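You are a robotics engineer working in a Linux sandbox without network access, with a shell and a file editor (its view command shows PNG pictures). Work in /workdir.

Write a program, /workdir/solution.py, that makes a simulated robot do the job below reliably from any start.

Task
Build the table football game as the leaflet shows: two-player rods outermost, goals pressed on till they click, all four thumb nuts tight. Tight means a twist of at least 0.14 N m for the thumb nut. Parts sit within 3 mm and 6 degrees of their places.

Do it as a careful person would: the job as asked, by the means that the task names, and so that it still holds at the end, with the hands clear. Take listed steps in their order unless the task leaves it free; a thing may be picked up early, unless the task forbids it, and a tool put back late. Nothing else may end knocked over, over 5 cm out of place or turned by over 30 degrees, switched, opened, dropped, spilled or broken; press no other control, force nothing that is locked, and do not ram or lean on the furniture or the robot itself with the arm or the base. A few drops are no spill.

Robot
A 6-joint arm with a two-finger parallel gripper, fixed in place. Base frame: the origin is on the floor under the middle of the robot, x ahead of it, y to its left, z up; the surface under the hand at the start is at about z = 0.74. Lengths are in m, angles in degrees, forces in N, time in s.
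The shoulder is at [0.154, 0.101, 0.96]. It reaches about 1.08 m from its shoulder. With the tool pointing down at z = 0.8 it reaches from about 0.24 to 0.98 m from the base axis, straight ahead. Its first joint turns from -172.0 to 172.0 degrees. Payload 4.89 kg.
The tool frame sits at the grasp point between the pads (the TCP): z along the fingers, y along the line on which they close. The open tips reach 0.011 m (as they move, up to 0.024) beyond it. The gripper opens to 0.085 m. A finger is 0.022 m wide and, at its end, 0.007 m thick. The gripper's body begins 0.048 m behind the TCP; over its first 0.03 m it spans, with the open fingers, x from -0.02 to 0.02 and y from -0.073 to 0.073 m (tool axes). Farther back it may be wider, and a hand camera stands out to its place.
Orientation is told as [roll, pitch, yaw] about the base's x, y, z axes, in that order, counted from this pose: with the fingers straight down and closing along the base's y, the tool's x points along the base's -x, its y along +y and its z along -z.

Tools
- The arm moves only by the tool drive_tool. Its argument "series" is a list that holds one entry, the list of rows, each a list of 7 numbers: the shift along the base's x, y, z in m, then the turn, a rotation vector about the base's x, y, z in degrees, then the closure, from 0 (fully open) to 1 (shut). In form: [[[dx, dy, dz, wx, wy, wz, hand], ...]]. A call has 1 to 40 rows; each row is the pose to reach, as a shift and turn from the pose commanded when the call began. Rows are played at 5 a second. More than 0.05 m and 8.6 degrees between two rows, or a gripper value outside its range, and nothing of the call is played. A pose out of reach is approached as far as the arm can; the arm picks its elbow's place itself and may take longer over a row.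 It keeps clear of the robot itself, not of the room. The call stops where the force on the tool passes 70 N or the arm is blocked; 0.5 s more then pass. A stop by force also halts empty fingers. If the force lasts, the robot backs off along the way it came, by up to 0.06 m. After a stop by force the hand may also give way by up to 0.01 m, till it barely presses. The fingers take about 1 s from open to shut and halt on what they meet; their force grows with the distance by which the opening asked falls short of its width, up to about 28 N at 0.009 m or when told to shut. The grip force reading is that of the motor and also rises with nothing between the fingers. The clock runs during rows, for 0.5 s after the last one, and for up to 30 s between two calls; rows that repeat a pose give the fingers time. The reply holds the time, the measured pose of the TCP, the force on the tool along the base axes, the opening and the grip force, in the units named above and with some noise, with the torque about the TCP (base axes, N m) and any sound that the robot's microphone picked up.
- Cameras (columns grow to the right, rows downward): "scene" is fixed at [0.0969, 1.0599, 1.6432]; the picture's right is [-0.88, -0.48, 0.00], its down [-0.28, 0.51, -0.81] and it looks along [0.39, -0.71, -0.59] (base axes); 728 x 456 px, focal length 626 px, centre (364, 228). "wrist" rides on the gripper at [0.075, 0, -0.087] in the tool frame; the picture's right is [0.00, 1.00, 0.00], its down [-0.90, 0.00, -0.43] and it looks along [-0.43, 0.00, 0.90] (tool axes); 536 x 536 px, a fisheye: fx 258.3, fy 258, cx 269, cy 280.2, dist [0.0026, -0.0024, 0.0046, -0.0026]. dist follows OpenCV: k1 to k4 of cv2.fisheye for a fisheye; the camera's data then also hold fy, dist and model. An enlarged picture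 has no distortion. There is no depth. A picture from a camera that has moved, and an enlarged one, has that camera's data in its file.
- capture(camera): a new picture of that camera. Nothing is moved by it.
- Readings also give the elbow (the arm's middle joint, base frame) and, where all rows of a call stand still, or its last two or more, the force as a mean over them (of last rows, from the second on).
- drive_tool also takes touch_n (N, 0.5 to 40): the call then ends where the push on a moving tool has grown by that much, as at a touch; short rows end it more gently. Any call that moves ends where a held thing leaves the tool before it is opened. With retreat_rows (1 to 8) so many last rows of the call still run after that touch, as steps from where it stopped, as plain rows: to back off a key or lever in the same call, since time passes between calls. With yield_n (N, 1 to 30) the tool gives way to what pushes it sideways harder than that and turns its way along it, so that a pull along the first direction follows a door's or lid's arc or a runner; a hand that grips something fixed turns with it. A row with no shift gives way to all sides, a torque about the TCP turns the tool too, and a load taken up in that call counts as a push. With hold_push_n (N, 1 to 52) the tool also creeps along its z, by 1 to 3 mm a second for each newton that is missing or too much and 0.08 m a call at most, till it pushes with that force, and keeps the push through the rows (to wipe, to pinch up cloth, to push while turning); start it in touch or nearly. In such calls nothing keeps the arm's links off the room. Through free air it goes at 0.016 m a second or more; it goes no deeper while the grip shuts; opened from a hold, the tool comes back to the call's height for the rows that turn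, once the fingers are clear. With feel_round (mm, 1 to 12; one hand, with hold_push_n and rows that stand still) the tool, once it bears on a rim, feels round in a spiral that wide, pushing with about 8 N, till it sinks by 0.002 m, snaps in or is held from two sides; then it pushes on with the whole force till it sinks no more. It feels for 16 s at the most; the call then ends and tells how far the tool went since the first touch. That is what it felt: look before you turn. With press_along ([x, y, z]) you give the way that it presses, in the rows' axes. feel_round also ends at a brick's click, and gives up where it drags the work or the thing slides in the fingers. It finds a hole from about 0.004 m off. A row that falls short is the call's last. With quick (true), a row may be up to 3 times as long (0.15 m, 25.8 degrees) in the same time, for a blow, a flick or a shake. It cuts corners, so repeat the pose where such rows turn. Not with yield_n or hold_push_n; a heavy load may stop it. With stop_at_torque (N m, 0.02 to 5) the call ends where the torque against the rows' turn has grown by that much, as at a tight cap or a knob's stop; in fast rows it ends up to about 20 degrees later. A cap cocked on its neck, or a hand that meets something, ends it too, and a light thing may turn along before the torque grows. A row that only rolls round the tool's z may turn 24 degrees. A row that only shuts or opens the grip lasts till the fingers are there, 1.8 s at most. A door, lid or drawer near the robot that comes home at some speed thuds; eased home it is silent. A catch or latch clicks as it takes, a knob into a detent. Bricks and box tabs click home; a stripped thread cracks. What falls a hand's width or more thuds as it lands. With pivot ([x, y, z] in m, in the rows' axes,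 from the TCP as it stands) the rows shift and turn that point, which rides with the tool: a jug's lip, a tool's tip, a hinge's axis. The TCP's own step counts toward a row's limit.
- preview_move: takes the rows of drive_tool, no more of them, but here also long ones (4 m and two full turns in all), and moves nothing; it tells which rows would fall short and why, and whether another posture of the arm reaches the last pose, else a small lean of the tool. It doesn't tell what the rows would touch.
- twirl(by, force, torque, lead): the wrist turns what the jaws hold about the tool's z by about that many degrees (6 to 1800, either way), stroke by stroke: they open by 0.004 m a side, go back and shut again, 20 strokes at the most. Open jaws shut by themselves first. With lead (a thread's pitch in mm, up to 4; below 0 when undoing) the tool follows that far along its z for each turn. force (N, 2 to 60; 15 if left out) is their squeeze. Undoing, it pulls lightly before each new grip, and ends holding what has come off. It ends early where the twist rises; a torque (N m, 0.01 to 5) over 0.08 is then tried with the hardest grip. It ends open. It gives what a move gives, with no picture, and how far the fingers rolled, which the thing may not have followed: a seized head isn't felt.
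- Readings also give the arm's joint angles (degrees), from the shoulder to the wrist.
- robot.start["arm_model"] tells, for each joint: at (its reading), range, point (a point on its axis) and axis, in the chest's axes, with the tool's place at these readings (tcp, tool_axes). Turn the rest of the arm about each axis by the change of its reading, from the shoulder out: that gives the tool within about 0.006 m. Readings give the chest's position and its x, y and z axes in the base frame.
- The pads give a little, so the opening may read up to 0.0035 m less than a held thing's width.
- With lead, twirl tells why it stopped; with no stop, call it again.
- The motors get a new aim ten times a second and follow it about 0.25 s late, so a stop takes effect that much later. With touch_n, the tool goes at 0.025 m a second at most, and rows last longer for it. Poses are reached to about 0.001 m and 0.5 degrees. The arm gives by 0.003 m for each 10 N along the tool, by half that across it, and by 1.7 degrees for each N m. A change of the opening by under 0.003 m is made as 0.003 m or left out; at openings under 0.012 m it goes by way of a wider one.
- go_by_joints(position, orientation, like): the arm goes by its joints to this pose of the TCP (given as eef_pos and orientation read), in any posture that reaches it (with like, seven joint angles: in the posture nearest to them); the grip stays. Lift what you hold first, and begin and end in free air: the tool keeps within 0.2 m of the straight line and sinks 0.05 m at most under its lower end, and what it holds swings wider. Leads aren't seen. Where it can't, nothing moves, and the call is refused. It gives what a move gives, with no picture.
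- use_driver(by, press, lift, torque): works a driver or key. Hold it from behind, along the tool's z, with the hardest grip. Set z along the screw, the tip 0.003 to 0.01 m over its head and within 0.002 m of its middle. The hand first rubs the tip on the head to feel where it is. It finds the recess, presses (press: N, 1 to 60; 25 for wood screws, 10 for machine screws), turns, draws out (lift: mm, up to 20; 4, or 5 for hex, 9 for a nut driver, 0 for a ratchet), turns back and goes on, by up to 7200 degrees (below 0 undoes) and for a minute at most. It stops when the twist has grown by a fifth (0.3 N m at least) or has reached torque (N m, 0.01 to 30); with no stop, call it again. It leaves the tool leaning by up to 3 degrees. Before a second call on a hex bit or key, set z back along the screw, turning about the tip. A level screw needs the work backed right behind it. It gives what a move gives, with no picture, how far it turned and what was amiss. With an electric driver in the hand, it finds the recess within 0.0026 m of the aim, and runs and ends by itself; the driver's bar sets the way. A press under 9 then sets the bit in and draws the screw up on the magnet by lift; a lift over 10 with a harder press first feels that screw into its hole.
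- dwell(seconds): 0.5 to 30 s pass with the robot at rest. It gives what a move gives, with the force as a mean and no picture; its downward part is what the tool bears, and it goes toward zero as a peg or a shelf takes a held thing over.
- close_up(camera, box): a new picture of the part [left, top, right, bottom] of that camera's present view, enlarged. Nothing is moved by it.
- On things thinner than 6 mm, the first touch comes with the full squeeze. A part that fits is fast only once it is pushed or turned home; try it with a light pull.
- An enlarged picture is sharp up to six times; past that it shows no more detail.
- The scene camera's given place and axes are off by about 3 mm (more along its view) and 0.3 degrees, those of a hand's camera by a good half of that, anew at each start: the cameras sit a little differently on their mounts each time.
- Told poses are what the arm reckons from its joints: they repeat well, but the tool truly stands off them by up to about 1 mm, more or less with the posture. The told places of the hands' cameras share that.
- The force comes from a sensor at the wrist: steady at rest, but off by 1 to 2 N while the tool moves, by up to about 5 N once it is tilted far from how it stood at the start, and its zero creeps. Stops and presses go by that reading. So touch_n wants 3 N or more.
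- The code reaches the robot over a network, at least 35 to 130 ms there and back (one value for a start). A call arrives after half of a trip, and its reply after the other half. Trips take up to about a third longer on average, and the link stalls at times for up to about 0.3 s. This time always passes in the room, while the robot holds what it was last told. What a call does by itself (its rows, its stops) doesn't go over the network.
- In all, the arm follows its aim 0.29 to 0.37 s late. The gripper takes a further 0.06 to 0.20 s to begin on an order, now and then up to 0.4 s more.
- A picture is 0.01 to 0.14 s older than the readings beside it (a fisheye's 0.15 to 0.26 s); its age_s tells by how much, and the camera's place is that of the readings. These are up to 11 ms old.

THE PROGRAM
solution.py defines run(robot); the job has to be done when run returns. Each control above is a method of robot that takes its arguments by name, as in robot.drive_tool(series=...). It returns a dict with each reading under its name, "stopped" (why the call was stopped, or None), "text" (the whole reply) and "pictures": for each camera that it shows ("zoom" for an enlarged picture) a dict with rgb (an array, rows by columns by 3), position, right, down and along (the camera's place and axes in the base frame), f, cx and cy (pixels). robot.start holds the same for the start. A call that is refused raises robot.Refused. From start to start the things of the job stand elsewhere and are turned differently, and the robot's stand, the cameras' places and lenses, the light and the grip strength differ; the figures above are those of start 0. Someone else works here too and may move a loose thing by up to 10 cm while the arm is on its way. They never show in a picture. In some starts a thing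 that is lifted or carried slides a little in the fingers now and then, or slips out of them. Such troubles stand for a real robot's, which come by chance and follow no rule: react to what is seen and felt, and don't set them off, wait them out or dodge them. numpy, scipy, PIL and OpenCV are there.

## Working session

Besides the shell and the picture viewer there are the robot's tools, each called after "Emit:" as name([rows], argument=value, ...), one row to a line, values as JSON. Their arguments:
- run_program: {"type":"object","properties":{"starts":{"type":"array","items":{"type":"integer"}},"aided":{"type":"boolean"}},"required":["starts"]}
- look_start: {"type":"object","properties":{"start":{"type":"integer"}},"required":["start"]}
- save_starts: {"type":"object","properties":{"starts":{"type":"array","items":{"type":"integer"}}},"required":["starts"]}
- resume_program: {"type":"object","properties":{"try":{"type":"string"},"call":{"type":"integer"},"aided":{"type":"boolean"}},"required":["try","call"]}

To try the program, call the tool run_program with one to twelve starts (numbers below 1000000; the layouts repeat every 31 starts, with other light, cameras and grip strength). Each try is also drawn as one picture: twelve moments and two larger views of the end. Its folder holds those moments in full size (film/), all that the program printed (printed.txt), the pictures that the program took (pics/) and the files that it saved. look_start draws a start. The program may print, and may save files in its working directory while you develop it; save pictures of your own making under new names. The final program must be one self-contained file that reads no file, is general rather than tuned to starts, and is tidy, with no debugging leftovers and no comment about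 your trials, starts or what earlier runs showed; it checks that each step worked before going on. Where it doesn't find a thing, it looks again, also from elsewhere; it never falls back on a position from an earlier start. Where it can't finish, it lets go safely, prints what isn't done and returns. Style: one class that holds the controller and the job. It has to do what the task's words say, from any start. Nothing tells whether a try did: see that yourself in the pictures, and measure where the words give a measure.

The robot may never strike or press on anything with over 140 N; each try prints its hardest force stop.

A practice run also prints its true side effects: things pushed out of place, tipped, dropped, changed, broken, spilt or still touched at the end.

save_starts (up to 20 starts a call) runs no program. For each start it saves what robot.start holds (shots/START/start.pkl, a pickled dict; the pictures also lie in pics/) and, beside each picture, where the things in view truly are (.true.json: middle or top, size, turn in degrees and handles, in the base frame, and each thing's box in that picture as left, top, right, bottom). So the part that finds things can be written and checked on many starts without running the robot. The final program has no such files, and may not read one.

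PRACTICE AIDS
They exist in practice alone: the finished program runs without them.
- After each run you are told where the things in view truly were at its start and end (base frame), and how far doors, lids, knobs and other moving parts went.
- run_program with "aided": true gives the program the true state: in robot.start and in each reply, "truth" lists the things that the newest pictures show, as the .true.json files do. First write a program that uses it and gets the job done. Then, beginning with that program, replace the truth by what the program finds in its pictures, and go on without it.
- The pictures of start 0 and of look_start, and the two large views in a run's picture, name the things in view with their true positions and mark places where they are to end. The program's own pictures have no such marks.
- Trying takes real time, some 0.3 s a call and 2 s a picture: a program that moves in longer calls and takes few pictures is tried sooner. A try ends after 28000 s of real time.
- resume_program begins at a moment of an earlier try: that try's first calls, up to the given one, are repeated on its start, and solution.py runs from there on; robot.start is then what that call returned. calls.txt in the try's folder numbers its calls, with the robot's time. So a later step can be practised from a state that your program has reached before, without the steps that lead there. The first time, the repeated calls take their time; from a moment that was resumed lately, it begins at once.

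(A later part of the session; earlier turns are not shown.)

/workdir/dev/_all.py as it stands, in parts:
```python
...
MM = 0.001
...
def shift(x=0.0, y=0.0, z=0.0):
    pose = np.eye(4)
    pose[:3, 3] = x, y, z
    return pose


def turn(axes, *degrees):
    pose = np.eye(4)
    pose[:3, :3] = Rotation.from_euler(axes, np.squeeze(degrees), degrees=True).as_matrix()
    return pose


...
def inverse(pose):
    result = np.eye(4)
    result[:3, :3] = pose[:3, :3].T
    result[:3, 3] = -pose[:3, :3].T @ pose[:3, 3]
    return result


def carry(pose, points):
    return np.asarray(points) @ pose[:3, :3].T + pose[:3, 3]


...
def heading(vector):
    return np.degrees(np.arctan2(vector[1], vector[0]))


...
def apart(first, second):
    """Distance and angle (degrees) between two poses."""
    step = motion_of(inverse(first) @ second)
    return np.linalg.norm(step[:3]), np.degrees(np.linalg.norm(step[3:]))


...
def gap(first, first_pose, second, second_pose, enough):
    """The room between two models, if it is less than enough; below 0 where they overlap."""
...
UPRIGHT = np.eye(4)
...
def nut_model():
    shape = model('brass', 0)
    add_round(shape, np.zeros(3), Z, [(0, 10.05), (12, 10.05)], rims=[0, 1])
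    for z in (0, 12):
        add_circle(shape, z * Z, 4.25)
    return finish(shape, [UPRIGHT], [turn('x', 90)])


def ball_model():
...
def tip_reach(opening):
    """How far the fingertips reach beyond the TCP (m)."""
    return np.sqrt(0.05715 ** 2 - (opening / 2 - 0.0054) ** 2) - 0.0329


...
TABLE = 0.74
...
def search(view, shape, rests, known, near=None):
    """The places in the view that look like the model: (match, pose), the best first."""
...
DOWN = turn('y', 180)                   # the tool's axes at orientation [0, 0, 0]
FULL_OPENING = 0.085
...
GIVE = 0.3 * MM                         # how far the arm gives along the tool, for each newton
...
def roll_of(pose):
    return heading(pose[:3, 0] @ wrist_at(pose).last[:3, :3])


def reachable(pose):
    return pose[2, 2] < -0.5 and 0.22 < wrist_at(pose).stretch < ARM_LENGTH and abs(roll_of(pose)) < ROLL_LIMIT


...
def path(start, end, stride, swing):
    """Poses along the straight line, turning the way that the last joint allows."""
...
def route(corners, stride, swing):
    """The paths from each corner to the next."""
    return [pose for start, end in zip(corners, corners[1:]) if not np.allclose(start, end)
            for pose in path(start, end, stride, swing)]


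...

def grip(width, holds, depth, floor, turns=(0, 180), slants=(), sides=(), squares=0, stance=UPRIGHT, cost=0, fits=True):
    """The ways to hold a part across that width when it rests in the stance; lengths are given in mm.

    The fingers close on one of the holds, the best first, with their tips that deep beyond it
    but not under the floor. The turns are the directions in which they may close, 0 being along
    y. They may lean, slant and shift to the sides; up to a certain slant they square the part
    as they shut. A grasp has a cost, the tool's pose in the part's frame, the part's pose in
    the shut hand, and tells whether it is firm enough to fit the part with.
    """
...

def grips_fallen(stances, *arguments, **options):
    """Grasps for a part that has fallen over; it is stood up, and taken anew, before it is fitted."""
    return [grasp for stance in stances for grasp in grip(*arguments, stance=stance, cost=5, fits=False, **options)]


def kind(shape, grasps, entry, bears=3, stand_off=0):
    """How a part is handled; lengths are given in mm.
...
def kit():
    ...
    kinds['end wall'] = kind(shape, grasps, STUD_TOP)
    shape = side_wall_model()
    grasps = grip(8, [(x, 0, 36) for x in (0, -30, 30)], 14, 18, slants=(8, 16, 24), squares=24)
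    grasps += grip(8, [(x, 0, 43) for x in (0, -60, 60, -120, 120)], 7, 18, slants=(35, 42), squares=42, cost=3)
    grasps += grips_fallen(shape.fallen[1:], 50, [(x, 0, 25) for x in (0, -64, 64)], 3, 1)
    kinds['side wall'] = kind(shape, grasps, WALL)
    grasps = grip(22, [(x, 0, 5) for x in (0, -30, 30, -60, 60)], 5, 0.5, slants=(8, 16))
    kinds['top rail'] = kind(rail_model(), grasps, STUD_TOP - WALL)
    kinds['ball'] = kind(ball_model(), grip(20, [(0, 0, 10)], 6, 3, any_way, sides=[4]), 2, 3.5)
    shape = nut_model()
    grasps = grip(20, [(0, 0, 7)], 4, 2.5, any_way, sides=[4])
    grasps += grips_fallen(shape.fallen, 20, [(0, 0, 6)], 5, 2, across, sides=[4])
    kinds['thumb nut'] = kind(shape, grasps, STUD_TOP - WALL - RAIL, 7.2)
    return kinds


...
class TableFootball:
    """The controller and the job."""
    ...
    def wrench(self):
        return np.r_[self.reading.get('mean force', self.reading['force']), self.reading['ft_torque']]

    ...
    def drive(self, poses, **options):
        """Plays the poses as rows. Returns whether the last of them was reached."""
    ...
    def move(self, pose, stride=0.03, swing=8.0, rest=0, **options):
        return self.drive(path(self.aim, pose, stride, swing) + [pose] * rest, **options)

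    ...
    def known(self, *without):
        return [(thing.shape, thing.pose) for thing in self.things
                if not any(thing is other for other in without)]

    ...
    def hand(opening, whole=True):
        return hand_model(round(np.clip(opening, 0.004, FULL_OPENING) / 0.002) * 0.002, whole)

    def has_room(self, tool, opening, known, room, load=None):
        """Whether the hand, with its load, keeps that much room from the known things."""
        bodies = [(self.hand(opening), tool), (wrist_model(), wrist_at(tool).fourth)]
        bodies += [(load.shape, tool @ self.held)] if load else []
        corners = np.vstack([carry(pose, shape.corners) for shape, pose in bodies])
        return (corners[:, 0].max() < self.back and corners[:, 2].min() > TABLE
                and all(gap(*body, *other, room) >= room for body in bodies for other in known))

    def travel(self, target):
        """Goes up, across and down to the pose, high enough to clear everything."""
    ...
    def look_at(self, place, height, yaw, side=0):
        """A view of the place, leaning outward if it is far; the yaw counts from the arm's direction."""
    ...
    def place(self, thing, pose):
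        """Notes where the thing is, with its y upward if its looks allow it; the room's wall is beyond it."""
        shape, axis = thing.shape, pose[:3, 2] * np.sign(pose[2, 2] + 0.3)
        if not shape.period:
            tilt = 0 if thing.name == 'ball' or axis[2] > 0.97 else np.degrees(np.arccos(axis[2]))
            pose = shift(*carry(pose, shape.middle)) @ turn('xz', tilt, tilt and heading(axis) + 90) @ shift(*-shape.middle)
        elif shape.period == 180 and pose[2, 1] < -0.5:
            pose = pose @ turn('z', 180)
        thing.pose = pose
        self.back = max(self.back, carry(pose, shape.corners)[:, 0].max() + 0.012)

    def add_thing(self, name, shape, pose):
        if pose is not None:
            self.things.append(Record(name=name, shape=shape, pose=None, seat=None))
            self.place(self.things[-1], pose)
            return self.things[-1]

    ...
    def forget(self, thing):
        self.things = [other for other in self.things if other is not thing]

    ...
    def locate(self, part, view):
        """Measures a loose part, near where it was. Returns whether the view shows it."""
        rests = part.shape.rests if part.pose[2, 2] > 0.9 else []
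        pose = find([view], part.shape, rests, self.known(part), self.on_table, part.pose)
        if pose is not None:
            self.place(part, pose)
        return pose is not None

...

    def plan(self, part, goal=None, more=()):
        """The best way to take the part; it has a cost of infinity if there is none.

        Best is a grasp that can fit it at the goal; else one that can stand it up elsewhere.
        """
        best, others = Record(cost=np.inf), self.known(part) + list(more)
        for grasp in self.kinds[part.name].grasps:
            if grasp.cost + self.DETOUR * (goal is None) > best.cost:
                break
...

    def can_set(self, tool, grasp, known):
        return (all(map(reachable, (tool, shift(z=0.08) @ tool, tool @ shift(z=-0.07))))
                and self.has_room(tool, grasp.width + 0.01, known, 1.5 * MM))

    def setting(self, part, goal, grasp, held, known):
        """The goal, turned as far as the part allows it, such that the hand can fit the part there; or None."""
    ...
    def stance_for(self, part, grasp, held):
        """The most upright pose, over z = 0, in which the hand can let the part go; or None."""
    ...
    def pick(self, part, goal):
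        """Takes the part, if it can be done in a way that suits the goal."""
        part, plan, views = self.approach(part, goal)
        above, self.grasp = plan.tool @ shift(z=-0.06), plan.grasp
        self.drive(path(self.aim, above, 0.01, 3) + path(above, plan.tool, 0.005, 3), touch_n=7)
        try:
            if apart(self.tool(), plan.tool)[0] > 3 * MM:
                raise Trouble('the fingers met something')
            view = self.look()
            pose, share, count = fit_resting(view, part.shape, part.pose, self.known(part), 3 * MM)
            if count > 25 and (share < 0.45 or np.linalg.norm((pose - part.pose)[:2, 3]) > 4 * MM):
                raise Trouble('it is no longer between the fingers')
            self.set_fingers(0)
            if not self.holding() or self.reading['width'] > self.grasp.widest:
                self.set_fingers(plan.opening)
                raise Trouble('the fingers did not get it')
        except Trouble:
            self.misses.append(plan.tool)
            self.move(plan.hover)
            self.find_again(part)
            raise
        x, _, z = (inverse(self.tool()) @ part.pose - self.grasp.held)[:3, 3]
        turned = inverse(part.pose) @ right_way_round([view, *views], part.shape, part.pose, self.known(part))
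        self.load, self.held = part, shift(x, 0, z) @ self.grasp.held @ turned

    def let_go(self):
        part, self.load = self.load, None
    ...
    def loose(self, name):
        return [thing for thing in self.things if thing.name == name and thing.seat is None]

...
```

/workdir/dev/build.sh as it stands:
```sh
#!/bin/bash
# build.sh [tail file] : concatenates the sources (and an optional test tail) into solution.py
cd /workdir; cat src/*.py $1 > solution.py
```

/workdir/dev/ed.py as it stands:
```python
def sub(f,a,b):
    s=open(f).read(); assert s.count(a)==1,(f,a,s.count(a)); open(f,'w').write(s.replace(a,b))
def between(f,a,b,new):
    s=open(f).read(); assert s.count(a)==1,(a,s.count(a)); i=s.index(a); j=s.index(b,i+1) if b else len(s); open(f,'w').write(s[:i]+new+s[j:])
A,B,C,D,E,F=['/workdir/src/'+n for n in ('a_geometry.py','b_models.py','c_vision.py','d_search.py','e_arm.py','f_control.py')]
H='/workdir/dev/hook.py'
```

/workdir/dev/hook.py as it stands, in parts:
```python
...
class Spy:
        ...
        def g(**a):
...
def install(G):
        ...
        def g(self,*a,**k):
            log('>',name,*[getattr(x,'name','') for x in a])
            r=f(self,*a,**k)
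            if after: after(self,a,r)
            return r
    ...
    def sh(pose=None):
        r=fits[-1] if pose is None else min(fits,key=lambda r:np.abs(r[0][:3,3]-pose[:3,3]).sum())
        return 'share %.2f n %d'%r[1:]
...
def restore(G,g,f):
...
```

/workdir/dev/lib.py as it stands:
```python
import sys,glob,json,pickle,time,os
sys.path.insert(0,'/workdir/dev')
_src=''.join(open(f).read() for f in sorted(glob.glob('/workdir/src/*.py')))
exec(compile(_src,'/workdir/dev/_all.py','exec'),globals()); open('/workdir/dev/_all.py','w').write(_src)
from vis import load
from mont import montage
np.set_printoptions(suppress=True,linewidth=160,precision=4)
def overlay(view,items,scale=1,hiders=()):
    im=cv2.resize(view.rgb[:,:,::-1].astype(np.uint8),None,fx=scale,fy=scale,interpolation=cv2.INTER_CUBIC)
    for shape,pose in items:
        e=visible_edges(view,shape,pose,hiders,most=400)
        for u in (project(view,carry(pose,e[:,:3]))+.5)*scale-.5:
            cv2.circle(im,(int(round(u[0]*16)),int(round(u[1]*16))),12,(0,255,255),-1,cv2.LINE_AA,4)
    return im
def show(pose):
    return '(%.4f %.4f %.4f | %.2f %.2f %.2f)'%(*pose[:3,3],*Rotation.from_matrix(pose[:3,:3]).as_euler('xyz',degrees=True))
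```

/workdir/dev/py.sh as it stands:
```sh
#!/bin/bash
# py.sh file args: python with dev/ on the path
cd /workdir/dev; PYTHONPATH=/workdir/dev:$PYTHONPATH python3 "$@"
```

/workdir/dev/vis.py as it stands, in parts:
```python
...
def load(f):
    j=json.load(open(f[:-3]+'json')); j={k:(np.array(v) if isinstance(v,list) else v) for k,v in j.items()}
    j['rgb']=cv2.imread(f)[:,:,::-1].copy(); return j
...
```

```bash
cd /workdir && cat > /tmp/e1.py <<'EOF'
from ed import *
between(E,"def grip(width, holds","def grips_fallen(",'''def grip(width, holds, depth, floor, turns=(0, 180), slants=(), sides=(), offsets=(), squares=0,
         stance=UPRIGHT, cost=0, fits=True):
    """The ways to hold a part across that width when it rests in the stance; lengths are given in mm.

    The fingers close on one of the holds, the best first, with their tips that deep beyond it
    but not under the floor. The turns are the directions in which they may close, 0 being along
    y. They may lean, slant and shift to the sides; up to a certain slant they square the part
    as they shut, and from an offset they sweep it to their middle. A grasp has a cost, the
    tool's pose in the part's frame, the part's pose in the shut hand and the span of the open
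    fingers, and tells whether it is firm enough to fit the part with.
    """
    def lacking(tool):
        return max(0, floor * MM - carry(tool, tips)[:, 2].min())

    def both_ways(values):
        return 0, *values, *(-value for value in values)

    width, depth, grasps = width * MM, depth * MM, []
    forward = shift(z=depth - tip_reach(width))
    tips = [(x, y, tip_reach(width)) for x in (-0.011, 0.011) for y in (-width / 2 - 0.007, width / 2 + 0.007)]
    for (rank, hold), yaw, lean, side, slant in itertools.product(
            enumerate(holds), turns, range(-50, 51, 10), both_ways(sides), both_ways(slants)):
        square = shift(*carry(stance, np.array(hold) * MM)) @ turn('yz', lean, yaw) @ DOWN
        square = square @ shift(x=side * MM + 0.7 * np.sign(lean) * lacking(square @ forward))
        tool, firm = square @ turn('x', slant) @ forward, abs(slant) <= squares
        raised = inverse(stance) @ shift(z=lacking(tool))
        held = inverse(raised @ (square @ forward if firm else tool))
        awkward = (rank + 1) // 2 * 1.5 + abs(lean) / 10 + abs(side) / 3 + abs(slant) / 3 + 3 * (not firm)
        for offset in both_ways(offsets) if lacking(tool) < 0.6 * depth + 3 * MM else ():
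            grasps.append(Record(cost=cost + awkward + abs(offset) / 4, fits=fits and firm, held=held,
                                 tool=raised @ shift(*square[:3, 1] * offset * MM) @ tool,
                                 width=width, span=width + 2 * abs(offset) * MM,
                                 widest=width + 3.3 * MM + 0.4 * MM * abs(slant)))
    return grasps


''')
between(E,"    kinds['ball'] = kind(","    kinds['thumb nut'] = kind(",'''    cramped = dict(slants=[12], sides=[7], offsets=(7, 14, 21), cost=2, fits=False)
    grasps = grip(20, [(0, 0, 10)], 6, 3, any_way, sides=[4]) + grip(20, [(0, 0, 10)], 6, 3, any_way[::3], **cramped)
    kinds['ball'] = kind(ball_model(), grasps, 2, 3.5)
    shape = nut_model()
    grasps = grip(20, [(0, 0, 7)], 4, 2.5, any_way, sides=[4]) + grip(20, [(0, 0, 7)], 4, 2.5, any_way[::3], **cramped)
    grasps += grip(20, [(0, 0, 6)], 5, 2, across, stance=shape.fallen[0], **cramped)
    grasps += grip(12, [(0, 0, 6)], 5, 2, stance=shape.fallen[0], **cramped)
''')
between(F,"    def plan(self, part","    def can_set(",'''    def way_out(self, part, tool, grasp):
        """The pose from which the shut hand can lift the part without catching on the game; or None."""
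        game = [(thing.shape, thing.pose) for thing in self.things if thing.seat is not None and thing is not part]
        steps = [self.pitch.pose[:3, :3] @ turn('z', yaw)[:3, 0] * reach + 4 * MM * Z
                 for reach in (0.015, 0.03, 0.05, 0.08) for yaw in range(0, 360, 45)]
        for step in (0 * Z, -0.04 * tool[:3, 2], *steps):
            aside = shift(*step) @ tool
            way = route([tool, aside, shift(z=0.08) @ aside], 0.01, 8)
            if reachable(aside) and all(gap(*body, *other, 0) > -MM / 2 for pose in way for other in game for body in (
                    (part.shape, pose @ grasp.held), (self.hand(grasp.width), pose))):
                return aside

    def plan(self, part, goal=None, more=()):
        """The best way to take the part; it has a cost of infinity if there is none.

        Best is a grasp that can fit it at the goal; else one that can stand it up elsewhere.
        """
        best = Record(cost=np.inf)
        others = sorted(self.known(part) + list(more), key=lambda other: gap(part.shape, part.pose, *other, 0.06))
        for grasp in self.kinds[part.name].grasps:
            detour = self.DETOUR * (goal is None or not grasp.fits)
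            if grasp.cost + detour > best.cost:
                continue
            tool = part.pose @ grasp.tool
            lacking = TABLE + MM - carry(tool, self.hand(grasp.width).corners)[:, 2].min()
            tool = shift(z=np.clip(lacking, 0, 4 * MM)) @ tool
            hover = tool @ shift(z=-self.HOVER)
            if tool[2, 2] > -0.55 or not all(map(reachable, (tool, shift(z=0.04) @ tool, hover))):
                continue
            cost = grasp.cost + 6 * (1 + tool[2, 2]) + abs(roll_of(tool) - roll_of(self.aim)) / 400
            cost += 4 * sum(np.dot(apart(tool, miss), (1, MM)) < 0.02 for miss in self.misses)
            if cost + detour > best.cost or not all(self.has_room(tool, opening, others, 1.5 * MM)
                                                    for opening in (grasp.span + 8 * MM, grasp.width)):
                continue
            left = self.setting(part, goal, grasp, grasp.held, others)
            cost += self.DETOUR * (left is None or left[2, 2] < 0.99)
            left = self.stance_for(part, grasp, grasp.held) if left is None else left
            cost += 20 * (2 if left is None else 1 - left[2, 2])
            for spare, room, extra in ((9 * MM, 5 * MM, 0), (9 * MM, 2.5 * MM, 1.5), (4 * MM, 1.5 * MM, 4)):
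                opening = min(grasp.span + 2 * spare, FULL_OPENING)
                if (cost + extra < best.cost and self.has_room(tool, opening, [(part.shape, part.pose)], MM)
                        and all(self.has_room(tool @ shift(z=-back), opening, others, room)
                                for back in (0, 0.02, 0.045, self.HOVER))
                        and (aside := self.way_out(part, tool, grasp)) is not None):
                    best = Record(cost=cost + extra, tool=tool, hover=hover, aside=aside, opening=opening, grasp=grasp)
        return best

''')
sub(F,"""        self.load, self.held = part, shift(x, 0, z) @ self.grasp.held @ turned
""","""        self.load, self.held = part, shift(x, 0, z) @ self.grasp.held @ turned
        self.drive(route([plan.tool, plan.aside], 0.005, 3), touch_n=10)
""")
sub(F,"""            pose = shift(*carry(pose, shape.middle)) @ turn('xz', tilt, tilt and heading(axis) + 90) @ shift(*-shape.middle)
""","""            yaw = heading(axis) + 90 if tilt else heading(self.pitch.pose[:, 0])
            pose = shift(*carry(pose, shape.middle)) @ turn('xz', tilt, yaw) @ shift(*-shape.middle)
""")
EOF
dev/py.sh /tmp/e1.py
cat > dev/band.py <<'EOF'
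"""band.py state kind stance ys: which places beside and inside the game can be grasped."""
from rv import *
t0=time.time(); g=game(sys.argv[1]); print('kit %.1fs'%(time.time()-t0),{k:len(v.grasps) for k,v in g.kinds.items() if k in('ball','thumb nut')})
name={'n':'thumb nut','b':'ball'}[sys.argv[2]]; sh=g.kinds[name].shape; st=sys.argv[3]
g.things=[t for t in g.things if t.seat is not None or t.name not in('thumb nut','ball')]
goal=g.pitch.pose@[s for s in g.steps if s.name==name][-1].seat
for y in map(int,sys.argv[4].split(',')):
    row=''; t0=time.time()
    for x in range(-144,145,16) if abs(y)>100 else range(-112,113,16):
        z=TABLE if abs(y)>100 else TABLE+.02
        pose=shift(*carry(g.pitch.pose,[x*MM,y*MM,0])[:2],z)
        if st!='u': pose=pose@turn('z',heading(g.pitch.pose[:,0])+int(st))@shift(*-carry(sh.fallen[0],sh.middle)[:2])@sh.fallen[0]
        if any(gap(sh,shift(z=.001)@pose,*o,0)<-.0005 for o in g.known()): row+=' '; continue
        p=g.add_thing(name,sh,pose); r=g.plan(p,goal); g.forget(p)
        row+='#' if r.cost==np.inf else '.' if r.cost<10 else ('OW' if r.grasp.span>r.grasp.width else 'sw')[int(apart(r.tool,r.aside)[0]>.001)]
    print('%4d'%y,row,'%.0fs'%(time.time()-t0),flush=True)
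EOF
(dev/py.sh band.py /workdir/runs/021_start32/state292.pkl n u 113,125,140,160 > /tmp/b1.txt 2>&1 &  timeout 550 dev/py.sh band.py /workdir/runs/021_start32/state292.pkl n u 0,30,55,72 > /tmp/b2.txt 2>&1; cat /tmp/b1.txt /tmp/b2.txt)
```

```text
kit 2.0s {'ball': 5216, 'thumb nut': 6436}
 113 s##ww######w######O 120s
 125 .sw.w######.######s 97s
 140 ....ssW##ss.ssW##Os 77s
 160 ......www.....www.. 16s
kit 2.1s {'ball': 5216, 'thumb nut': 6436}
   0 #ws.s s.s s.sw# 65s
  30 # wOO#OOO#OOw # 263s
  55 ##### ### ##### 96s
  72 ############### 103s
```

```bash
cd /workdir && ls runs | tr '\n' ' '; for r in runs/021_* runs/019_* runs/018_* runs/017_*; do echo "== $r"; grep -v "^Not done: \[\]" $r/printed.txt | head -12 | cut -c1-100; done
```

```text
002_start0 003_start0 004_start0 005_start0 006_start0 007_start0 008_start0 009_start1 009_start10 009_start11 009_start13 009_start2 009_start3 009_start4 009_start5 009_start6 009_start7 009_start8 009_start9 010_start1 011_start1 012_start1 013_start1 014_start0 014_start2 014_start3 014_start4 015_start0 015_start2 016_start0 017_start11 017_start3 017_start4 017_start5 017_start6 017_start7 017_start8 017_start9 018_start10 018_start11 018_start12 018_start13 018_start5 018_start6 018_start7 018_start9 019_start10 019_start11 019_start14 019_start15 019_start16 019_start17 019_start18 019_start9 020_start11 020_start14 020_start16 020_start9 021_start15 021_start18 021_start19 021_start31 021_start32 021_start33 021_start34 021_start35 == runs/021_start15
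end wall: it has slid in the fingers
== runs/021_start18
== runs/021_start19
side wall: it has slid in the fingers
thumb nut: it has left the fingers
== runs/021_start31
side wall: it has slid in the fingers
== runs/021_start32
thumb nut: it is no longer between the fingers
thumb nut: it has left the fingers
thumb nut: it has left the fingers
thumb nut: there is no way to hold it
thumb nut: there is no way to hold it
thumb nut: there is no way to hold it
thumb nut: there is no way to hold it
thumb nut: there is no way to hold it
thumb nut: there is no way to hold it
thumb nut: there is no way to hold it
thumb nut: there is no way to hold it
thumb nut: there is no way to hold it
== runs/021_start33
red goal: it has slid in the fingers
blue two-player rod: it is no longer between the fingers
== runs/021_start34
end wall: it has slid in the fingers
blue goal: it has left the fingers
blue goal: it is the other way round
blue goal: it has slid in the fingers
== runs/021_start35
end wall: it has left the fingers
red three-player rod: it has left the fingers
red three-player rod: it has left the fingers
== runs/019_start10
== runs/019_start11
thumb nut: it is no longer between the fingers
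thumb nut: the fingers did not get it
thumb nut: there is no way to hold it
thumb nut: there is no way to hold it
thumb nut: there is no way to hold it
thumb nut: there is no way to hold it
thumb nut: there is no way to hold it
thumb nut: there is no way to hold it
thumb nut: there is no way to hold it
thumb nut: there is no way to hold it
thumb nut: there is no way to hold it
thumb nut: there is no way to hold it
== runs/019_start14
thumb nut: it is no longer between the fingers
red goal: it has left the fingers
red goal: there is no way to hold it
red goal: there is no way to hold it
red goal: there is no way to hold it
red goal: there is no way to hold it
red goal: there is no way to hold it
red goal: there is no way to hold it
red goal: there is no way to hold it
red goal: there is no way to hold it
red goal: there is no way to hold it
red goal: there is no way to hold it
== runs/019_start15
side wall: it has left the fingers
side wall: there is no way to hold it
side wall: there is no way to hold it
side wall: there is no way to hold it
side wall: there is no way to hold it
side wall: there is no way to hold it
side wall: there is no way to hold it
side wall: there is no way to hold it
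side wall: there is no way to hold it
side wall: there is no way to hold it
side wall: there is no way to hold it
side wall: there is no way to hold it
== runs/019_start16
thumb nut: it is no longer between the fingers
thumb nut: it has left the fingers
red score bar: it has slid in the fingers
red score bar: there is no room to set it down
red score bar: there is no room to set it down
red score bar: there is no room to set it down
red score bar: there is no room to set it down
red score bar: there is no room to set it down
red score bar: there is no room to set it down
red score bar: there is no room to set it down
red score bar: there is no room to set it down
red score bar: there is no room to set it down
== runs/019_start17
thumb nut: it has left the fingers
== runs/019_start18
end wall: the fingers did not get it
end wall: the fingers did not get it
end wall: the fingers did not get it
end wall: the fingers did not get it
end wall: the fingers did not get it
end wall: the fingers did not get it
end wall: the fingers did not get it
end wall: the fingers did not get it
end wall: the fingers did not get it
end wall: the fingers did not get it
end wall: the fingers did not get it
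end wall: the fingers did not get it
== runs/019_start9
thumb nut: it is no longer between the fingers
== runs/018_start10
red goal: the fingers did not get it
red goal: the fingers did not get it
red goal: the fingers did not get it
red goal: the fingers did not get it
red goal: the fingers did not get it
red goal: the fingers did not get it
red goal: the fingers did not get it
red goal: the fingers did not get it
red goal: the fingers did not get it
red goal: the fingers did not get it
red goal: the fingers did not get it
red goal: the fingers did not get it
== runs/018_start11
red three-player rod: it is no longer between the fingers
thumb nut: it has slid in the fingers
ball: the ball is not to be seen
ball: the ball is not to be seen
ball: the ball is not to be seen
ball: the ball is not to be seen
ball: the ball is not to be seen
ball: the ball is not to be seen
ball: the ball is not to be seen
ball: the ball is not to be seen
ball: the ball is not to be seen
ball: the ball is not to be seen
== runs/018_start12
blue goal: it does not click
blue goal: it has slid in the fingers
blue goal: it does not click
== runs/018_start13
== runs/018_start5
== runs/018_start6
blue goal: it does not click
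blue goal: it has slid in the fingers
thumb nut: the fingers did not get it
a thumb nut does not get tight
Not done: ['thumb nut', 'red score bar', 'blue score bar', 'ball', 'ball']
== runs/018_start7
side wall: it has left the fingers
thumb nut: it has not caught its thread
thumb nut: it has not caught its thread
thumb nut: the way was cut short: stopped in row 19: the force on the tool passed its limit at 70 N 
thumb nut: the way was cut short: stopped in row 8: the force on the tool passed its limit at 80 N (
thumb nut: the way was cut short: stopped in row 11: the force on the tool passed its limit at 107 N
thumb nut: the way was cut short: stopped in row 13: the force on the tool passed its limit at 81 N 
thumb nut: the way was cut short: stopped in row 11: the force on the tool passed its limit at 81 N 
thumb nut: the way was cut short: stopped in row 13: the force on the tool passed its limit at 81 N 
thumb nut: the way was cut short: stopped in row 13: the force on the tool passed its limit at 80 N 
thumb nut: the way was cut short: stopped in row 13: the force on the tool passed its limit at 79 N 
thumb nut: the way was cut short: stopped in row 13: the force on the tool passed its limit at 79 N 
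== runs/018_start9
side wall: it has slid in the fingers
a thumb nut does not get tight
Not done: ['thumb nut', 'thumb nut', 'red score bar', 'blue score bar', 'ball', 'ball']
== runs/017_start11
side wall: it does not go in
side wall: it has slid in the fingers
thumb nut: it is no longer between the fingers
thumb nut: it is no longer between the fingers
thumb nut: it is no longer between the fingers
thumb nut: it is no longer between the fingers
thumb nut: it is no longer between the fingers
thumb nut: it is no longer between the fingers
thumb nut: it is no longer between the fingers
thumb nut: it is no longer between the fingers
thumb nut: it is no longer between the fingers
thumb nut: it is no longer between the fingers
== runs/017_start3
thumb nut: it is no longer between the fingers
== runs/017_start4
== runs/017_start5
thumb nut: it is no longer between the fingers
thumb nut: it is no longer between the fingers
thumb nut: it is no longer between the fingers
thumb nut: it is no longer between the fingers
thumb nut: it is no longer between the fingers
thumb nut: it is no longer between the fingers
thumb nut: it is no longer between the fingers
thumb nut: it is no longer between the fingers
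thumb nut: it is no longer between the fingers
thumb nut: it is no longer between the fingers
thumb nut: it is no longer between the fingers
thumb nut: it is no longer between the fingers
== runs/017_start6
side wall: it does not go in
side wall: it has slid in the fingers
blue goal: there is no way to hold it
blue goal: there is no way to hold it
blue goal: there is no way to hold it
blue goal: there is no way to hold it
blue goal: there is no way to hold it
blue goal: there is no way to hold it
blue goal: there is no way to hold it
blue goal: there is no way to hold it
blue goal: there is no way to hold it
blue goal: there is no way to hold it
== runs/017_start7
side wall: it has left the fingers
side wall: it does not go in
side wall: it has slid in the fingers
side wall: it does not go in
side wall: it does not go in
side wall: it does not go in
side wall: it does not go in
side wall: it met nothing at its seat
side wall: it met nothing at its seat
side wall: it met nothing at its seat
side wall: it met nothing at its seat
side wall: giving up
== runs/017_start8
end wall: it has left the fingers
blue score bar: it has slid in the fingers
== runs/017_start9
thumb nut: it is no longer between the fingers
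thumb nut: there is no way to hold it
thumb nut: there is no way to hold it
thumb nut: there is no way to hold it
thumb nut: there is no way to hold it
thumb nut: there is no way to hold it
thumb nut: there is no way to hold it
thumb nut: there is no way to hold it
thumb nut: there is no way to hold it
thumb nut: there is no way to hold it
thumb nut: there is no way to hold it
thumb nut: there is no way to hold it
```

```bash
cd /workdir && cat > /tmp/lay.py <<'EOF'
from rv import *
seen={}
for d in sorted(glob.glob('/workdir/runs/*_start*')):
    s=int(d.split('start')[1])%31
    st=sorted(glob.glob(d+'/state*.pkl'),key=lambda f:int(re.findall(r'\d+',f)[-1]))
    if st and int(re.findall(r'\d+',st[0])[-1])<40: seen[s]=st[0]
for s,f in sorted(seen.items()):
    st=pickle.load(open(f,'rb')); b=st['things'][0]['pose']
    o=['%s(%.0f,%.0f)'%(t['name'][0] if t['name']!='thumb nut' else 'n',*carry(inverse(b),t['pose'][:3,3])[:2]*1000) for t in st['things'] if t['name'] in('thumb nut','ball')]
    print(s,'board %.2f %.2f %.0f'%(*b[:2,3],heading(b[:,0])),*o)
EOF
dev/py.sh /tmp/lay.py
```

```text
0 board 0.66 -0.16 -90 b(-438,148) b(-544,123) n(228,104) n(-16,149) n(278,187) n(20,198)
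1 board 0.71 -0.06 -90 b(-622,29) b(-447,137) n(127,170) n(56,206) n(318,215) n(36,307)
2 board 0.76 -0.11 -90 b(-564,54) b(-534,-179) n(98,196) n(15,234) n(270,202) n(-98,184)
3 board 0.66 -0.21 -90 b(-584,9) b(-501,-97) n(-17,153) n(24,174) n(321,138) n(381,118)
4 board 0.66 0.04 -90 b(-504,56) b(-643,-53) n(133,182) n(472,200) n(299,236) n(212,271)
5 board 0.66 -0.06 -90 b(-601,107) b(-614,39) n(4,157) n(83,187) n(105,276) n(-102,219)
6 board 0.66 -0.06 -90 b(-183,139) b(653,-129) n(417,202) n(43,218) n(104,252) n(230,181)
7 board 0.66 -0.21 -90 b(-529,95) b(-587,52) n(35,160) n(158,138) n(25,242) n(-115,201)
8 board 0.66 -0.06 -90 b(-544,37) b(-564,-55) n(221,218) n(9,262) n(92,265) n(368,331)
9 board 0.71 -0.16 -90 b(-546,43) b(-505,59) n(161,175) n(-71,225) n(173,246) n(369,254)
10 board 0.71 -0.06 -90 b(-661,-81) b(-654,62) n(22,164) n(177,156) n(233,214) n(8,249)
11 board 0.71 -0.21 -90 b(-671,204) b(-617,55) n(96,188) n(138,183) n(98,265) n(119,310)
12 board 0.66 -0.06 -90 b(-449,-128) b(-507,-158) n(387,118) n(234,195) n(182,211) n(505,201)
13 board 0.66 -0.06 -90 b(-623,1) b(-628,-63) n(56,203) n(222,278) n(55,274) n(409,237)
14 board 0.66 -0.11 -90 b(-424,139) b(620,-129) n(187,162) n(1,146) n(71,196) n(-95,225)
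15 board 0.66 -0.21 -90 b(-186,135) b(-620,-162) n(167,172) n(100,310) n(349,219) n(201,301)
16 board 0.66 -0.11 -90 b(-515,-19) b(-450,-107) n(354,-149) n(163,148) n(102,-216) n(125,212)
17 board 0.66 -0.06 -90 b(-627,72) b(-622,-43) n(6,203) n(108,149) n(-45,209) n(502,165)
18 board 0.76 -0.11 -90 b(-667,34) b(-589,-78) n(220,-135) n(216,184) n(19,205) n(61,178)
19 board 0.66 -0.11 -90 b(-659,100) b(-607,333) n(271,167) n(-82,144) n(18,157) n(338,170)
```

```bash
cd /workdir && ls runs/021_start31/state* | sort -V | head -3; head -30 runs/021_start31/calls.txt | tail -12 | cut -c1-160; cat > dev/t4.py <<'EOF'


def run(robot):
    import sys; sys.path.insert(0,'/workdir/dev'); import hook
    hook.install(globals())
    g=TableFootball(hook.Spy(robot))
    hook.restore(globals(),g,open('/workdir/dev/resume.txt').read().strip())
    nut=min(g.loose('thumb nut'),key=lambda t:np.linalg.norm(t.pose[:2,3]-[0.76,-0.39]))
    ball=min(g.loose('ball'),key=lambda t:t.pose[1,3])
    for part,opening,yaw,lean,slant,force,d in [(nut,0,90,0,0,3,(-.04,0)),(nut,0,90,0,-25,3,(.04,0)),(nut,0,90,0,25,6,(-.04,0)),(nut,.085,90,0,0,3,(.04,0)),(nut,0,90,35,20,3,(-.04,0)),(ball,0,0,0,0,3,(.02,0))]:
        g.locate(part,g.look_at(part.pose[:3,3],0.15,0))
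        before=part.pose[:3,3].copy()
        top=carry(part.pose,part.shape.middle); top[2]=carry(part.pose,part.shape.corners)[:,2].max()
        R=turn('yz',lean,yaw)@DOWN@turn('x',slant)
        tips=np.array([(x,y,tip_reach(opening)) for x in(-.011,0,.011) for y in ((-.0075,0,.0075) if opening==0 else (.0425,.046,.05))])
        z=carry(R,tips)[:,2]; tip=tips[z<z.min()+.0005].mean(0)
        tool=shift(*top)@R@shift(*-tip)
        g.opening=opening
        g.travel(shift(z=.02)@tool)
        g.zero=g.wrench()
        g.move(shift(z=-.006)@tool,1*MM,touch_n=3)
        g.drive([g.aim]*3)
        f=(g.wrench()-g.zero)[2]
        g.move(shift(z=(f-force)*GIVE)@g.aim,rest=3)
        hook.log('PRESS',g.wrench()-g.zero,'dz',(g.aim[2,3]-tool[2,3])*1000)
        for k in range(2):
            g.move(shift(d[0]/2,d[1]/2)@g.aim,.003,rest=2); hook.log('DRAG',g.wrench()-g.zero)
        g.move(shift(z=.05)@g.aim,.01)
        part.pose=shift(d[0]/2,d[1]/2)@part.pose
        ok=g.locate(part,g.look_at(part.pose[:3,3],0.15,0))
        print(part.name,opening,lean,slant,force,d,ok,((part.pose[:3,3]-before)*1000).round(1))
EOF
dev/build.sh dev/t4.py; ls /workdir/runs/021_start31/state* | sort -V | head -1 > dev/resume.txt; cat dev/resume.txt
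```

```text
runs/021_start31/state18.pkl
runs/021_start31/state52.pkl
runs/021_start31/state93.pkl
19 67.5 s drive_tool
20 67.5 s capture
21 72.7 s drive_tool
22 72.8 s capture
23 74.5 s drive_tool
24 79.4 s drive_tool
25 82.2 s drive_tool
26 82.3 s capture
27 86.2 s drive_tool
28 87.7 s drive_tool
29 89.1 s drive_tool
30 90.5 s drive_tool
/workdir/runs/021_start31/state18.pkl
```

Emit:
resume_program(try="021_start31", call=18)

```text
start 31: the program ran to its end; ended at 194 s after 66 calls; force stops 0; side effects: none; picture: runs/022_start31/film.png
truly, at the start (base frame, m): end wall middle [0.977, -0.25, 0.768], turned 8.0 degrees; side wall middle [0.644, -0.556, 0.773], turned -13.0 degrees; top rail middle [0.62, -0.663, 0.769], turned -13.0 degrees; red score bar middle [0.654, 0.386, 0.753], turned 87.0 degrees; small white ball middle [0.81, 0.277, 0.75], turned 122.0 degrees; end wall middle [0.49, -0.129, 0.768], turned 156.0 degrees; side wall middle [0.632, -0.61, 0.773], turned -13.0 degrees; top rail middle [0.608, -0.716, 0.769], turned -13.0 degrees; blue score bar middle [0.487, 0.428, 0.753], turned -164.0 degrees; small white ball middle [0.785, 0.382, 0.762], turned -95.0 degrees; red two-player rod middle [0.626, 0.142, 0.78], turned -86.0 degrees; blue three-player rod middle [0.62, 0.242, 0.78], turned -86.0 degrees; red three-player rod middle [0.629, 0.092, 0.78], turned -86.0 degrees; blue two-player rod middle [0.667, 0.443, 0.771], turned -92.0 degrees; red goal middle [0.359, 0.271, 0.757], turned 43.0 degrees; blue goal middle [0.669, 0.311, 0.757], turned -88.0 degrees
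truly, at the end (base frame, m): end wall middle [0.977, -0.25, 0.768], turned 8.0 degrees; top rail middle [0.62, -0.663, 0.769], turned -13.0 degrees; red score bar middle [0.654, 0.386, 0.753], turned 87.0 degrees; small white ball middle [0.82, 0.277, 0.75], turned 109.0 degrees; end wall middle [0.49, -0.129, 0.768], turned 156.0 degrees; top rail middle [0.608, -0.716, 0.769], turned -13.0 degrees; blue score bar middle [0.487, 0.428, 0.753], turned -164.0 degrees; small white ball middle [0.785, 0.382, 0.762], turned -95.0 degrees; red two-player rod middle [0.626, 0.142, 0.78], turned -86.0 degrees; blue three-player rod middle [0.62, 0.242, 0.78], turned -86.0 degrees; red three-player rod middle [0.629, 0.092, 0.78], turned -86.0 degrees; blue two-player rod middle [0.667, 0.443, 0.771], turned -92.0 degrees; red goal middle [0.359, 0.271, 0.757], turned 43.0 degrees; blue goal middle [0.669, 0.311, 0.757], turned -88.0 degrees; thumb nut middle [0.812, -0.143, 0.746], turned 6.0 degrees; thumb nut middle [0.708, -0.388, 0.746], turned 165.0 degrees
thumb nut 0 0 0 3 (-0.04, 0) True [-38.    0.7  -0.1]
thumb nut 0 0 -25 3 (0.04, 0) True [19.3  0.7  0.1]
thumb nut 0 0 25 6 (-0.04, 0) True [-40.9   0.5  -0. ]
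thumb nut 0.085 0 0 3 (0.04, 0) True [36.5 -0.2  0.1]
thumb nut 0 35 20 3 (-0.04, 0) True [-40.8  -0.5  -0.1]
ball 0 0 0 3 (0.02, 0) True [ 9.9 -0.1 -0.1]
```

```bash
cd /workdir && grep -E "PRESS|DRAG|STOP" runs/022_start31/log.txt | cut -c1-200
```

```text
#22 t50.5 drive 26 {'touch_n': 3} [767.5, -390.1, 775.3] [0.0, -0.1, 89.9] F [-0.2, 0.1, 1.3] T [0.02, -0.02, 0.0] w0.0 g34 STOP stopped in row 24: the force on the tool changed by as much as was ask 
PRESS [-0.5   0.63  2.64 -0.01 -0.06  0.  ] dz -1.591799917937009
DRAG [ 0.62  0.51  2.18  0.01 -0.05  0.02]
DRAG [ 0.96  0.09  2.9  -0.06 -0.08  0.01]
#33 t77.4 drive 26 {'touch_n': 3} [733.9, -390.1, 774.7] [25.2, 0.0, 89.9] F [-0.2, 0.9, 2.6] T [-0.11, -0.18, 0.1] w0.0 g34 STOP stopped in row 24: the force on the tool changed by as much as was ask
PRESS [-0.08  0.43  1.3  -0.03 -0.03  0.03] dz -2.6991388332647803
DRAG [-1.84 -0.03  3.85 -0.02  0.02  0.01]
DRAG [-0.35  0.54  0.71 -0.03 -0.03  0.02]
#44 t104.8 drive 27 {'touch_n': 3} [748.7, -389.2, 774.9] [-25.0, 0.1, 90.0] F [0.2, -1.1, 0.7] T [0.11, 0.06, 0.05] w0.0 g34 STOP stopped in row 26: the force on the tool changed by as much as was as
PRESS [-0.32  0.48  3.96  0.01  0.05 -0.01] dz -3.808317605099365
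DRAG [ 1.75  0.12  3.31  0.01 -0.02 -0.02]
DRAG [ 1.94  0.27  3.96  0.05  0.03 -0.03]
#55 t130.2 drive 26 {'touch_n': 3} [757.9, -388.7, 762.0] [0.2, 0.0, 89.8] F [-0.4, 0.3, 1.0] T [-0.06, -0.04, 0.0] w85.1 g0 STOP stopped in row 24: the force on the tool changed by as much as was ask
PRESS [-0.1   0.95  2.45 -0.13  0.12 -0.03] dz -1.336699178956624
DRAG [-1.44  0.27  3.3  -0.07  0.17 -0.03]
DRAG [-1.78  0.5   2.82 -0.04  0.05 -0.03]
#66 t156.7 drive 26 {'touch_n': 3} [749.4, -383.1, 777.5] [-20.0, 35.0, 89.8] F [0.0, -0.5, 1.5] T [0.15, 0.07, 0.03] w0.0 g34 STOP stopped in row 24: the force on the tool changed by as much as was a
PRESS [-0.12  0.16  2.8  -0.07 -0.04 -0.01] dz -2.11169843951331
DRAG [ 1.33  0.36  2.78 -0.06 -0.04  0.  ]
DRAG [ 0.65  0.32  2.58 -0.06 -0.03 -0.03]
#77 t183.3 drive 26 {'touch_n': 3} [810.7, 276.6, 783.4] [0.0, 0.0, -0.1] F [-0.5, 0.3, 1.5] T [-0.05, -0.08, 0.01] w0.0 g33 STOP stopped in row 23: the force on the tool changed by as much as was ask
PRESS [-0.21 -0.03  2.56  0.01  0.    0.01] dz -1.2404094428005719
DRAG [-0.35 -0.06  2.82 -0.01 -0.02  0.  ]
DRAG [-0.74 -0.27  3.    0.02 -0.07  0.  ]
```

```bash
cd /workdir && cat > /tmp/slips.py <<'EOF'
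import glob,re,numpy as np
for f in sorted(glob.glob('/workdir/runs/0[012]*_start*/log.txt')):
    if '/020_' in f: continue
    L=open(f).read().split('\n'); step=''
    for i,l in enumerate(L):
        if l.startswith('> do_step') or l.startswith('> pick'): step=l[2:]
        if l.startswith('TROUBLE it has left the fingers'):
            ds=[x for x in L[max(0,i-40):i] if re.match(r'#\d+ t',x)]
            P=lambda x:np.array(eval(re.search(r'\[([-\d., ]+)\] \[',x)[1]))
            T=lambda x:float(re.match(r'#\d+ t([\d.]+)',x)[1])
            g=[k for k,x in enumerate(ds) if re.search(r' g(2\d|3\d)',x)]
            k=len(ds)-1
            while k>0 and re.search(r' g(2\d|3\d)',ds[k-1]): k-=1
            nxt=next((x for x in L[i:i+60] if 'SEARCHED' in x or ' found' in x),'')
            print(f.split('/')[3],step,'calls',len(ds)-1-k,'dt %.1f'%(T(ds[-1])-T(ds[k])),'from',P(ds[k]).round(),'moved',(P(ds[-1])-P(ds[k])).round(),re.findall(r'in row \d+',ds[-1]),nxt.strip()[:50])
EOF
python3 /tmp/slips.py; grep -h -A25 "pick ball" runs/020_start*/log.txt | grep -E "TROUBLE|SEARCHED|found|FORCED" | head -30 | cut -c1-140; cat dev/t3.py dev/drops.txt
```

```text
015_start0 pick blue three-player rod  calls 1 dt 2.1 from [618. 243. 806.] moved [  2. -12.  95.] ['in row 7'] SEARCHED (641.8 243.5 789.9 | -0.81 -1.23 -85.89) 
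015_start0 do_step thumb nut calls 6 dt 13.1 from [742. -17. 854.] moved [ -0.   0. 101.] [] 
017_start7 pick side wall  calls 0 dt 0.0 from [ 671. -608.  879.] moved [0. 0. 0.] ['in row 5'] found (670.6 -608.9 741.9 | 0.01 0.07 169.90) shar
017_start8 pick end wall  calls 1 dt 1.6 from [ 797. -161.  792.] moved [ -0.  -0. 111.] ['in row 5'] found (804.5 -162.1 740.4 | 0.04 -0.00 178.56) sha
018_start7 pick side wall  calls 0 dt 0.0 from [ 716. -386.  897.] moved [0. 0. 0.] ['in row 10'] found (692.8 -526.2 738.7 | 1.40 -0.02 150.60) sha
019_start14 pick red goal  calls 1 dt 2.4 from [508. 600. 770.] moved [ 3. -9. 96.] ['in row 7'] found (510.9 594.6 756.3 | 134.11 -89.66 48.47) sh
019_start15 pick side wall  calls 1 dt 2.2 from [ 619. -568.  794.] moved [ -5.  42. 102.] ['in row 8'] found (632.5 -572.2 742.3 | 89.67 0.09 -19.76) sha
019_start16 pick thumb nut  calls 1 dt 2.8 from [ 427. -154.  768.] moved [ 47.  60. 115.] ['in row 10'] found (440.9 -134.0 740.1 | 0.00 0.00 0.00) share 
019_start17 pick thumb nut  calls 1 dt 3.4 from [ 750. -420.  767.] moved [-125.  154.  115.] ['in row 14'] found (658.0 -310.9 740.0 | 0.00 0.00 0.00) share 
021_start19 pick thumb nut  calls 1 dt 1.7 from [ 541. -361.  768.] moved [ -0.   0. 115.] ['in row 6'] SEARCHED (550.9 -376.7 739.6 | -0.06 0.06 5.01) sh
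021_start32 pick thumb nut  calls 0 dt 0.0 from [ 883. -188.  878.] moved [0. 0. 0.] ['in row 5'] SEARCHED (828.8 -197.4 739.5 | -0.12 -0.02 -0.00) 
021_start32 pick thumb nut  calls 0 dt 0.0 from [1014.  -96.  856.] moved [0. 0. 0.] ['in row 5'] SEARCHED (1040.5 -45.0 740.3 | 0.03 -0.06 -5.00) s
021_start34 pick blue goal  calls 1 dt 5.1 from [653. 271. 769.] moved [   9. -653.   94.] ['in row 19'] SEARCHED (662.0 -323.6 759.6 | -0.31 -1.34 -90.35)
021_start35 pick end wall  calls 1 dt 2.4 from [ 688. -263.  791.] moved [  1.   0. 103.] ['in row 5'] SEARCHED (687.8 -265.4 739.4 | -0.06 -0.38 -88.44)
021_start35 pick red three-player rod  calls 1 dt 1.8 from [677. 300. 806.] moved [ 0.  0. 95.] ['in row 6'] SEARCHED (703.7 301.9 789.0 | 0.02 0.11 -86.31) sh
021_start35 pick red three-player rod  calls 1 dt 2.5 from [678. 300. 807.] moved [ -9. -69.  94.] ['in row 8'] SEARCHED (698.9 302.2 791.6 | 0.05 2.39 -86.05) sh
   found (769.4 407.0 739.9 | 0.00 0.00 0.00) share 0.65 n 40
   SEARCHED (917.3 458.6 739.7 | 0.00 0.00 0.00) share 0.55 n 98 ball v127 cpu 2
   SEARCHED (916.9 458.1 739.8 | 0.00 0.00 -4.99) share 0.59 n 98 ball v143 cpu 1
   found (917.7 458.0 739.8 | 0.00 0.00 0.00) share 0.59 n 32
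   found (801.7 314.5 739.9 | 0.00 0.00 0.00) share 0.61 n 38
   found (417.7 324.7 738.7 | 0.00 0.00 0.00) share 0.60 n 40
   found (645.5 406.6 739.8 | 0.00 0.00 0.00) share 1.00 n 40
   found (557.5 341.1 739.7 | 0.00 0.00 0.00) share 1.00 n 38
FORCED DROP ball row 9 [8, -225, 110]
TROUBLE it has left the fingers
   found (562.0 106.7 739.2 | 0.00 0.00 0.00) share 0.62 n 32
   found (561.4 106.6 738.9 | 0.00 0.00 0.00) share 1.00 n 40
   SEARCHED (799.4 334.2 738.8 | 0.00 0.00 -1.20) share 0.59 n 114 ball v117 cpu 1
   found (799.7 334.6 738.6 | 0.00 0.00 0.00) share 0.68 n 38
   found (688.4 842.8 733.3 | 0.00 0.00 0.00) share 0.68 n 34
   found (686.1 838.8 738.8 | 0.00 0.00 0.00) share 0.71 n 34
   found (690.4 845.4 728.4 | 0.00 0.00 0.00) share 0.65 n 34
   found (688.8 843.0 733.3 | 0.00 0.00 0.00) share 0.74 n 34
   found (690.2 846.3 728.3 | 0.00 0.00 0.00) share 0.71 n 34


def run(robot):
    import sys; sys.path.insert(0,'/workdir/dev'); import hook
    hook.install(globals())
    spy=hook.Spy(robot); g=TableFootball(spy)
    cfg={}; exec(open('/workdir/dev/drops.txt').read(),cfg)
    rng=np.random.default_rng([cfg['seed']]+[int(abs(v)*1e4) for v in robot.start['eef_pos']])
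    drops={int(rng.choice(group)) for group in cfg['groups']}
    if robot.start['time']>1:
        hook.restore(globals(),g,open('/workdir/dev/resume.txt').read().strip())
        g.survey=lambda:None
    now=[None]; plain=spy.drive_tool
    def drive(series,**o):
        rows=series[0]
        if o.get('quick') and g.load and now[0] in drops and len(rows)>6:
            drops.discard(now[0]); k=int(rng.integers(1,int(0.55*len(rows))+1))
            rows=[list(r) for r in rows[:k+3]]
            for r in rows[k:]: r[6]=max(0,1-(g.grasp.width+0.012)/0.085)
            hook.log('FORCED DROP',g.load.name,'row',k,[round(v*1000) for v in rows[k][:3]])
            plain(series=[rows],**o)
            return dict(plain(series=[[[0,0,0,0,0,0,1]]*3]),stopped='forced')
        return plain(series=series,**o)
    spy.drive_tool=drive
    persist=g.persist
    def mypersist(attempt,step):
        i=next(i for i,s in enumerate(g.steps) if s is step); now[0]=i if attempt.__name__!='make_room' else None
        if step.part or i in cfg['skip']: return
        try: persist(attempt,step)
        except Failure as f:
            hook.log('TROUBLE FAILED',f)
            if i<4: raise
            g.retire()
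    g.persist=mypersist
    g.build()
seed=1
groups=[(0,1),(2,3),(4,5),(6,7,8,9),(10,11),(12,),(16,17),(18,19)]
skip=(13,14,15)
```

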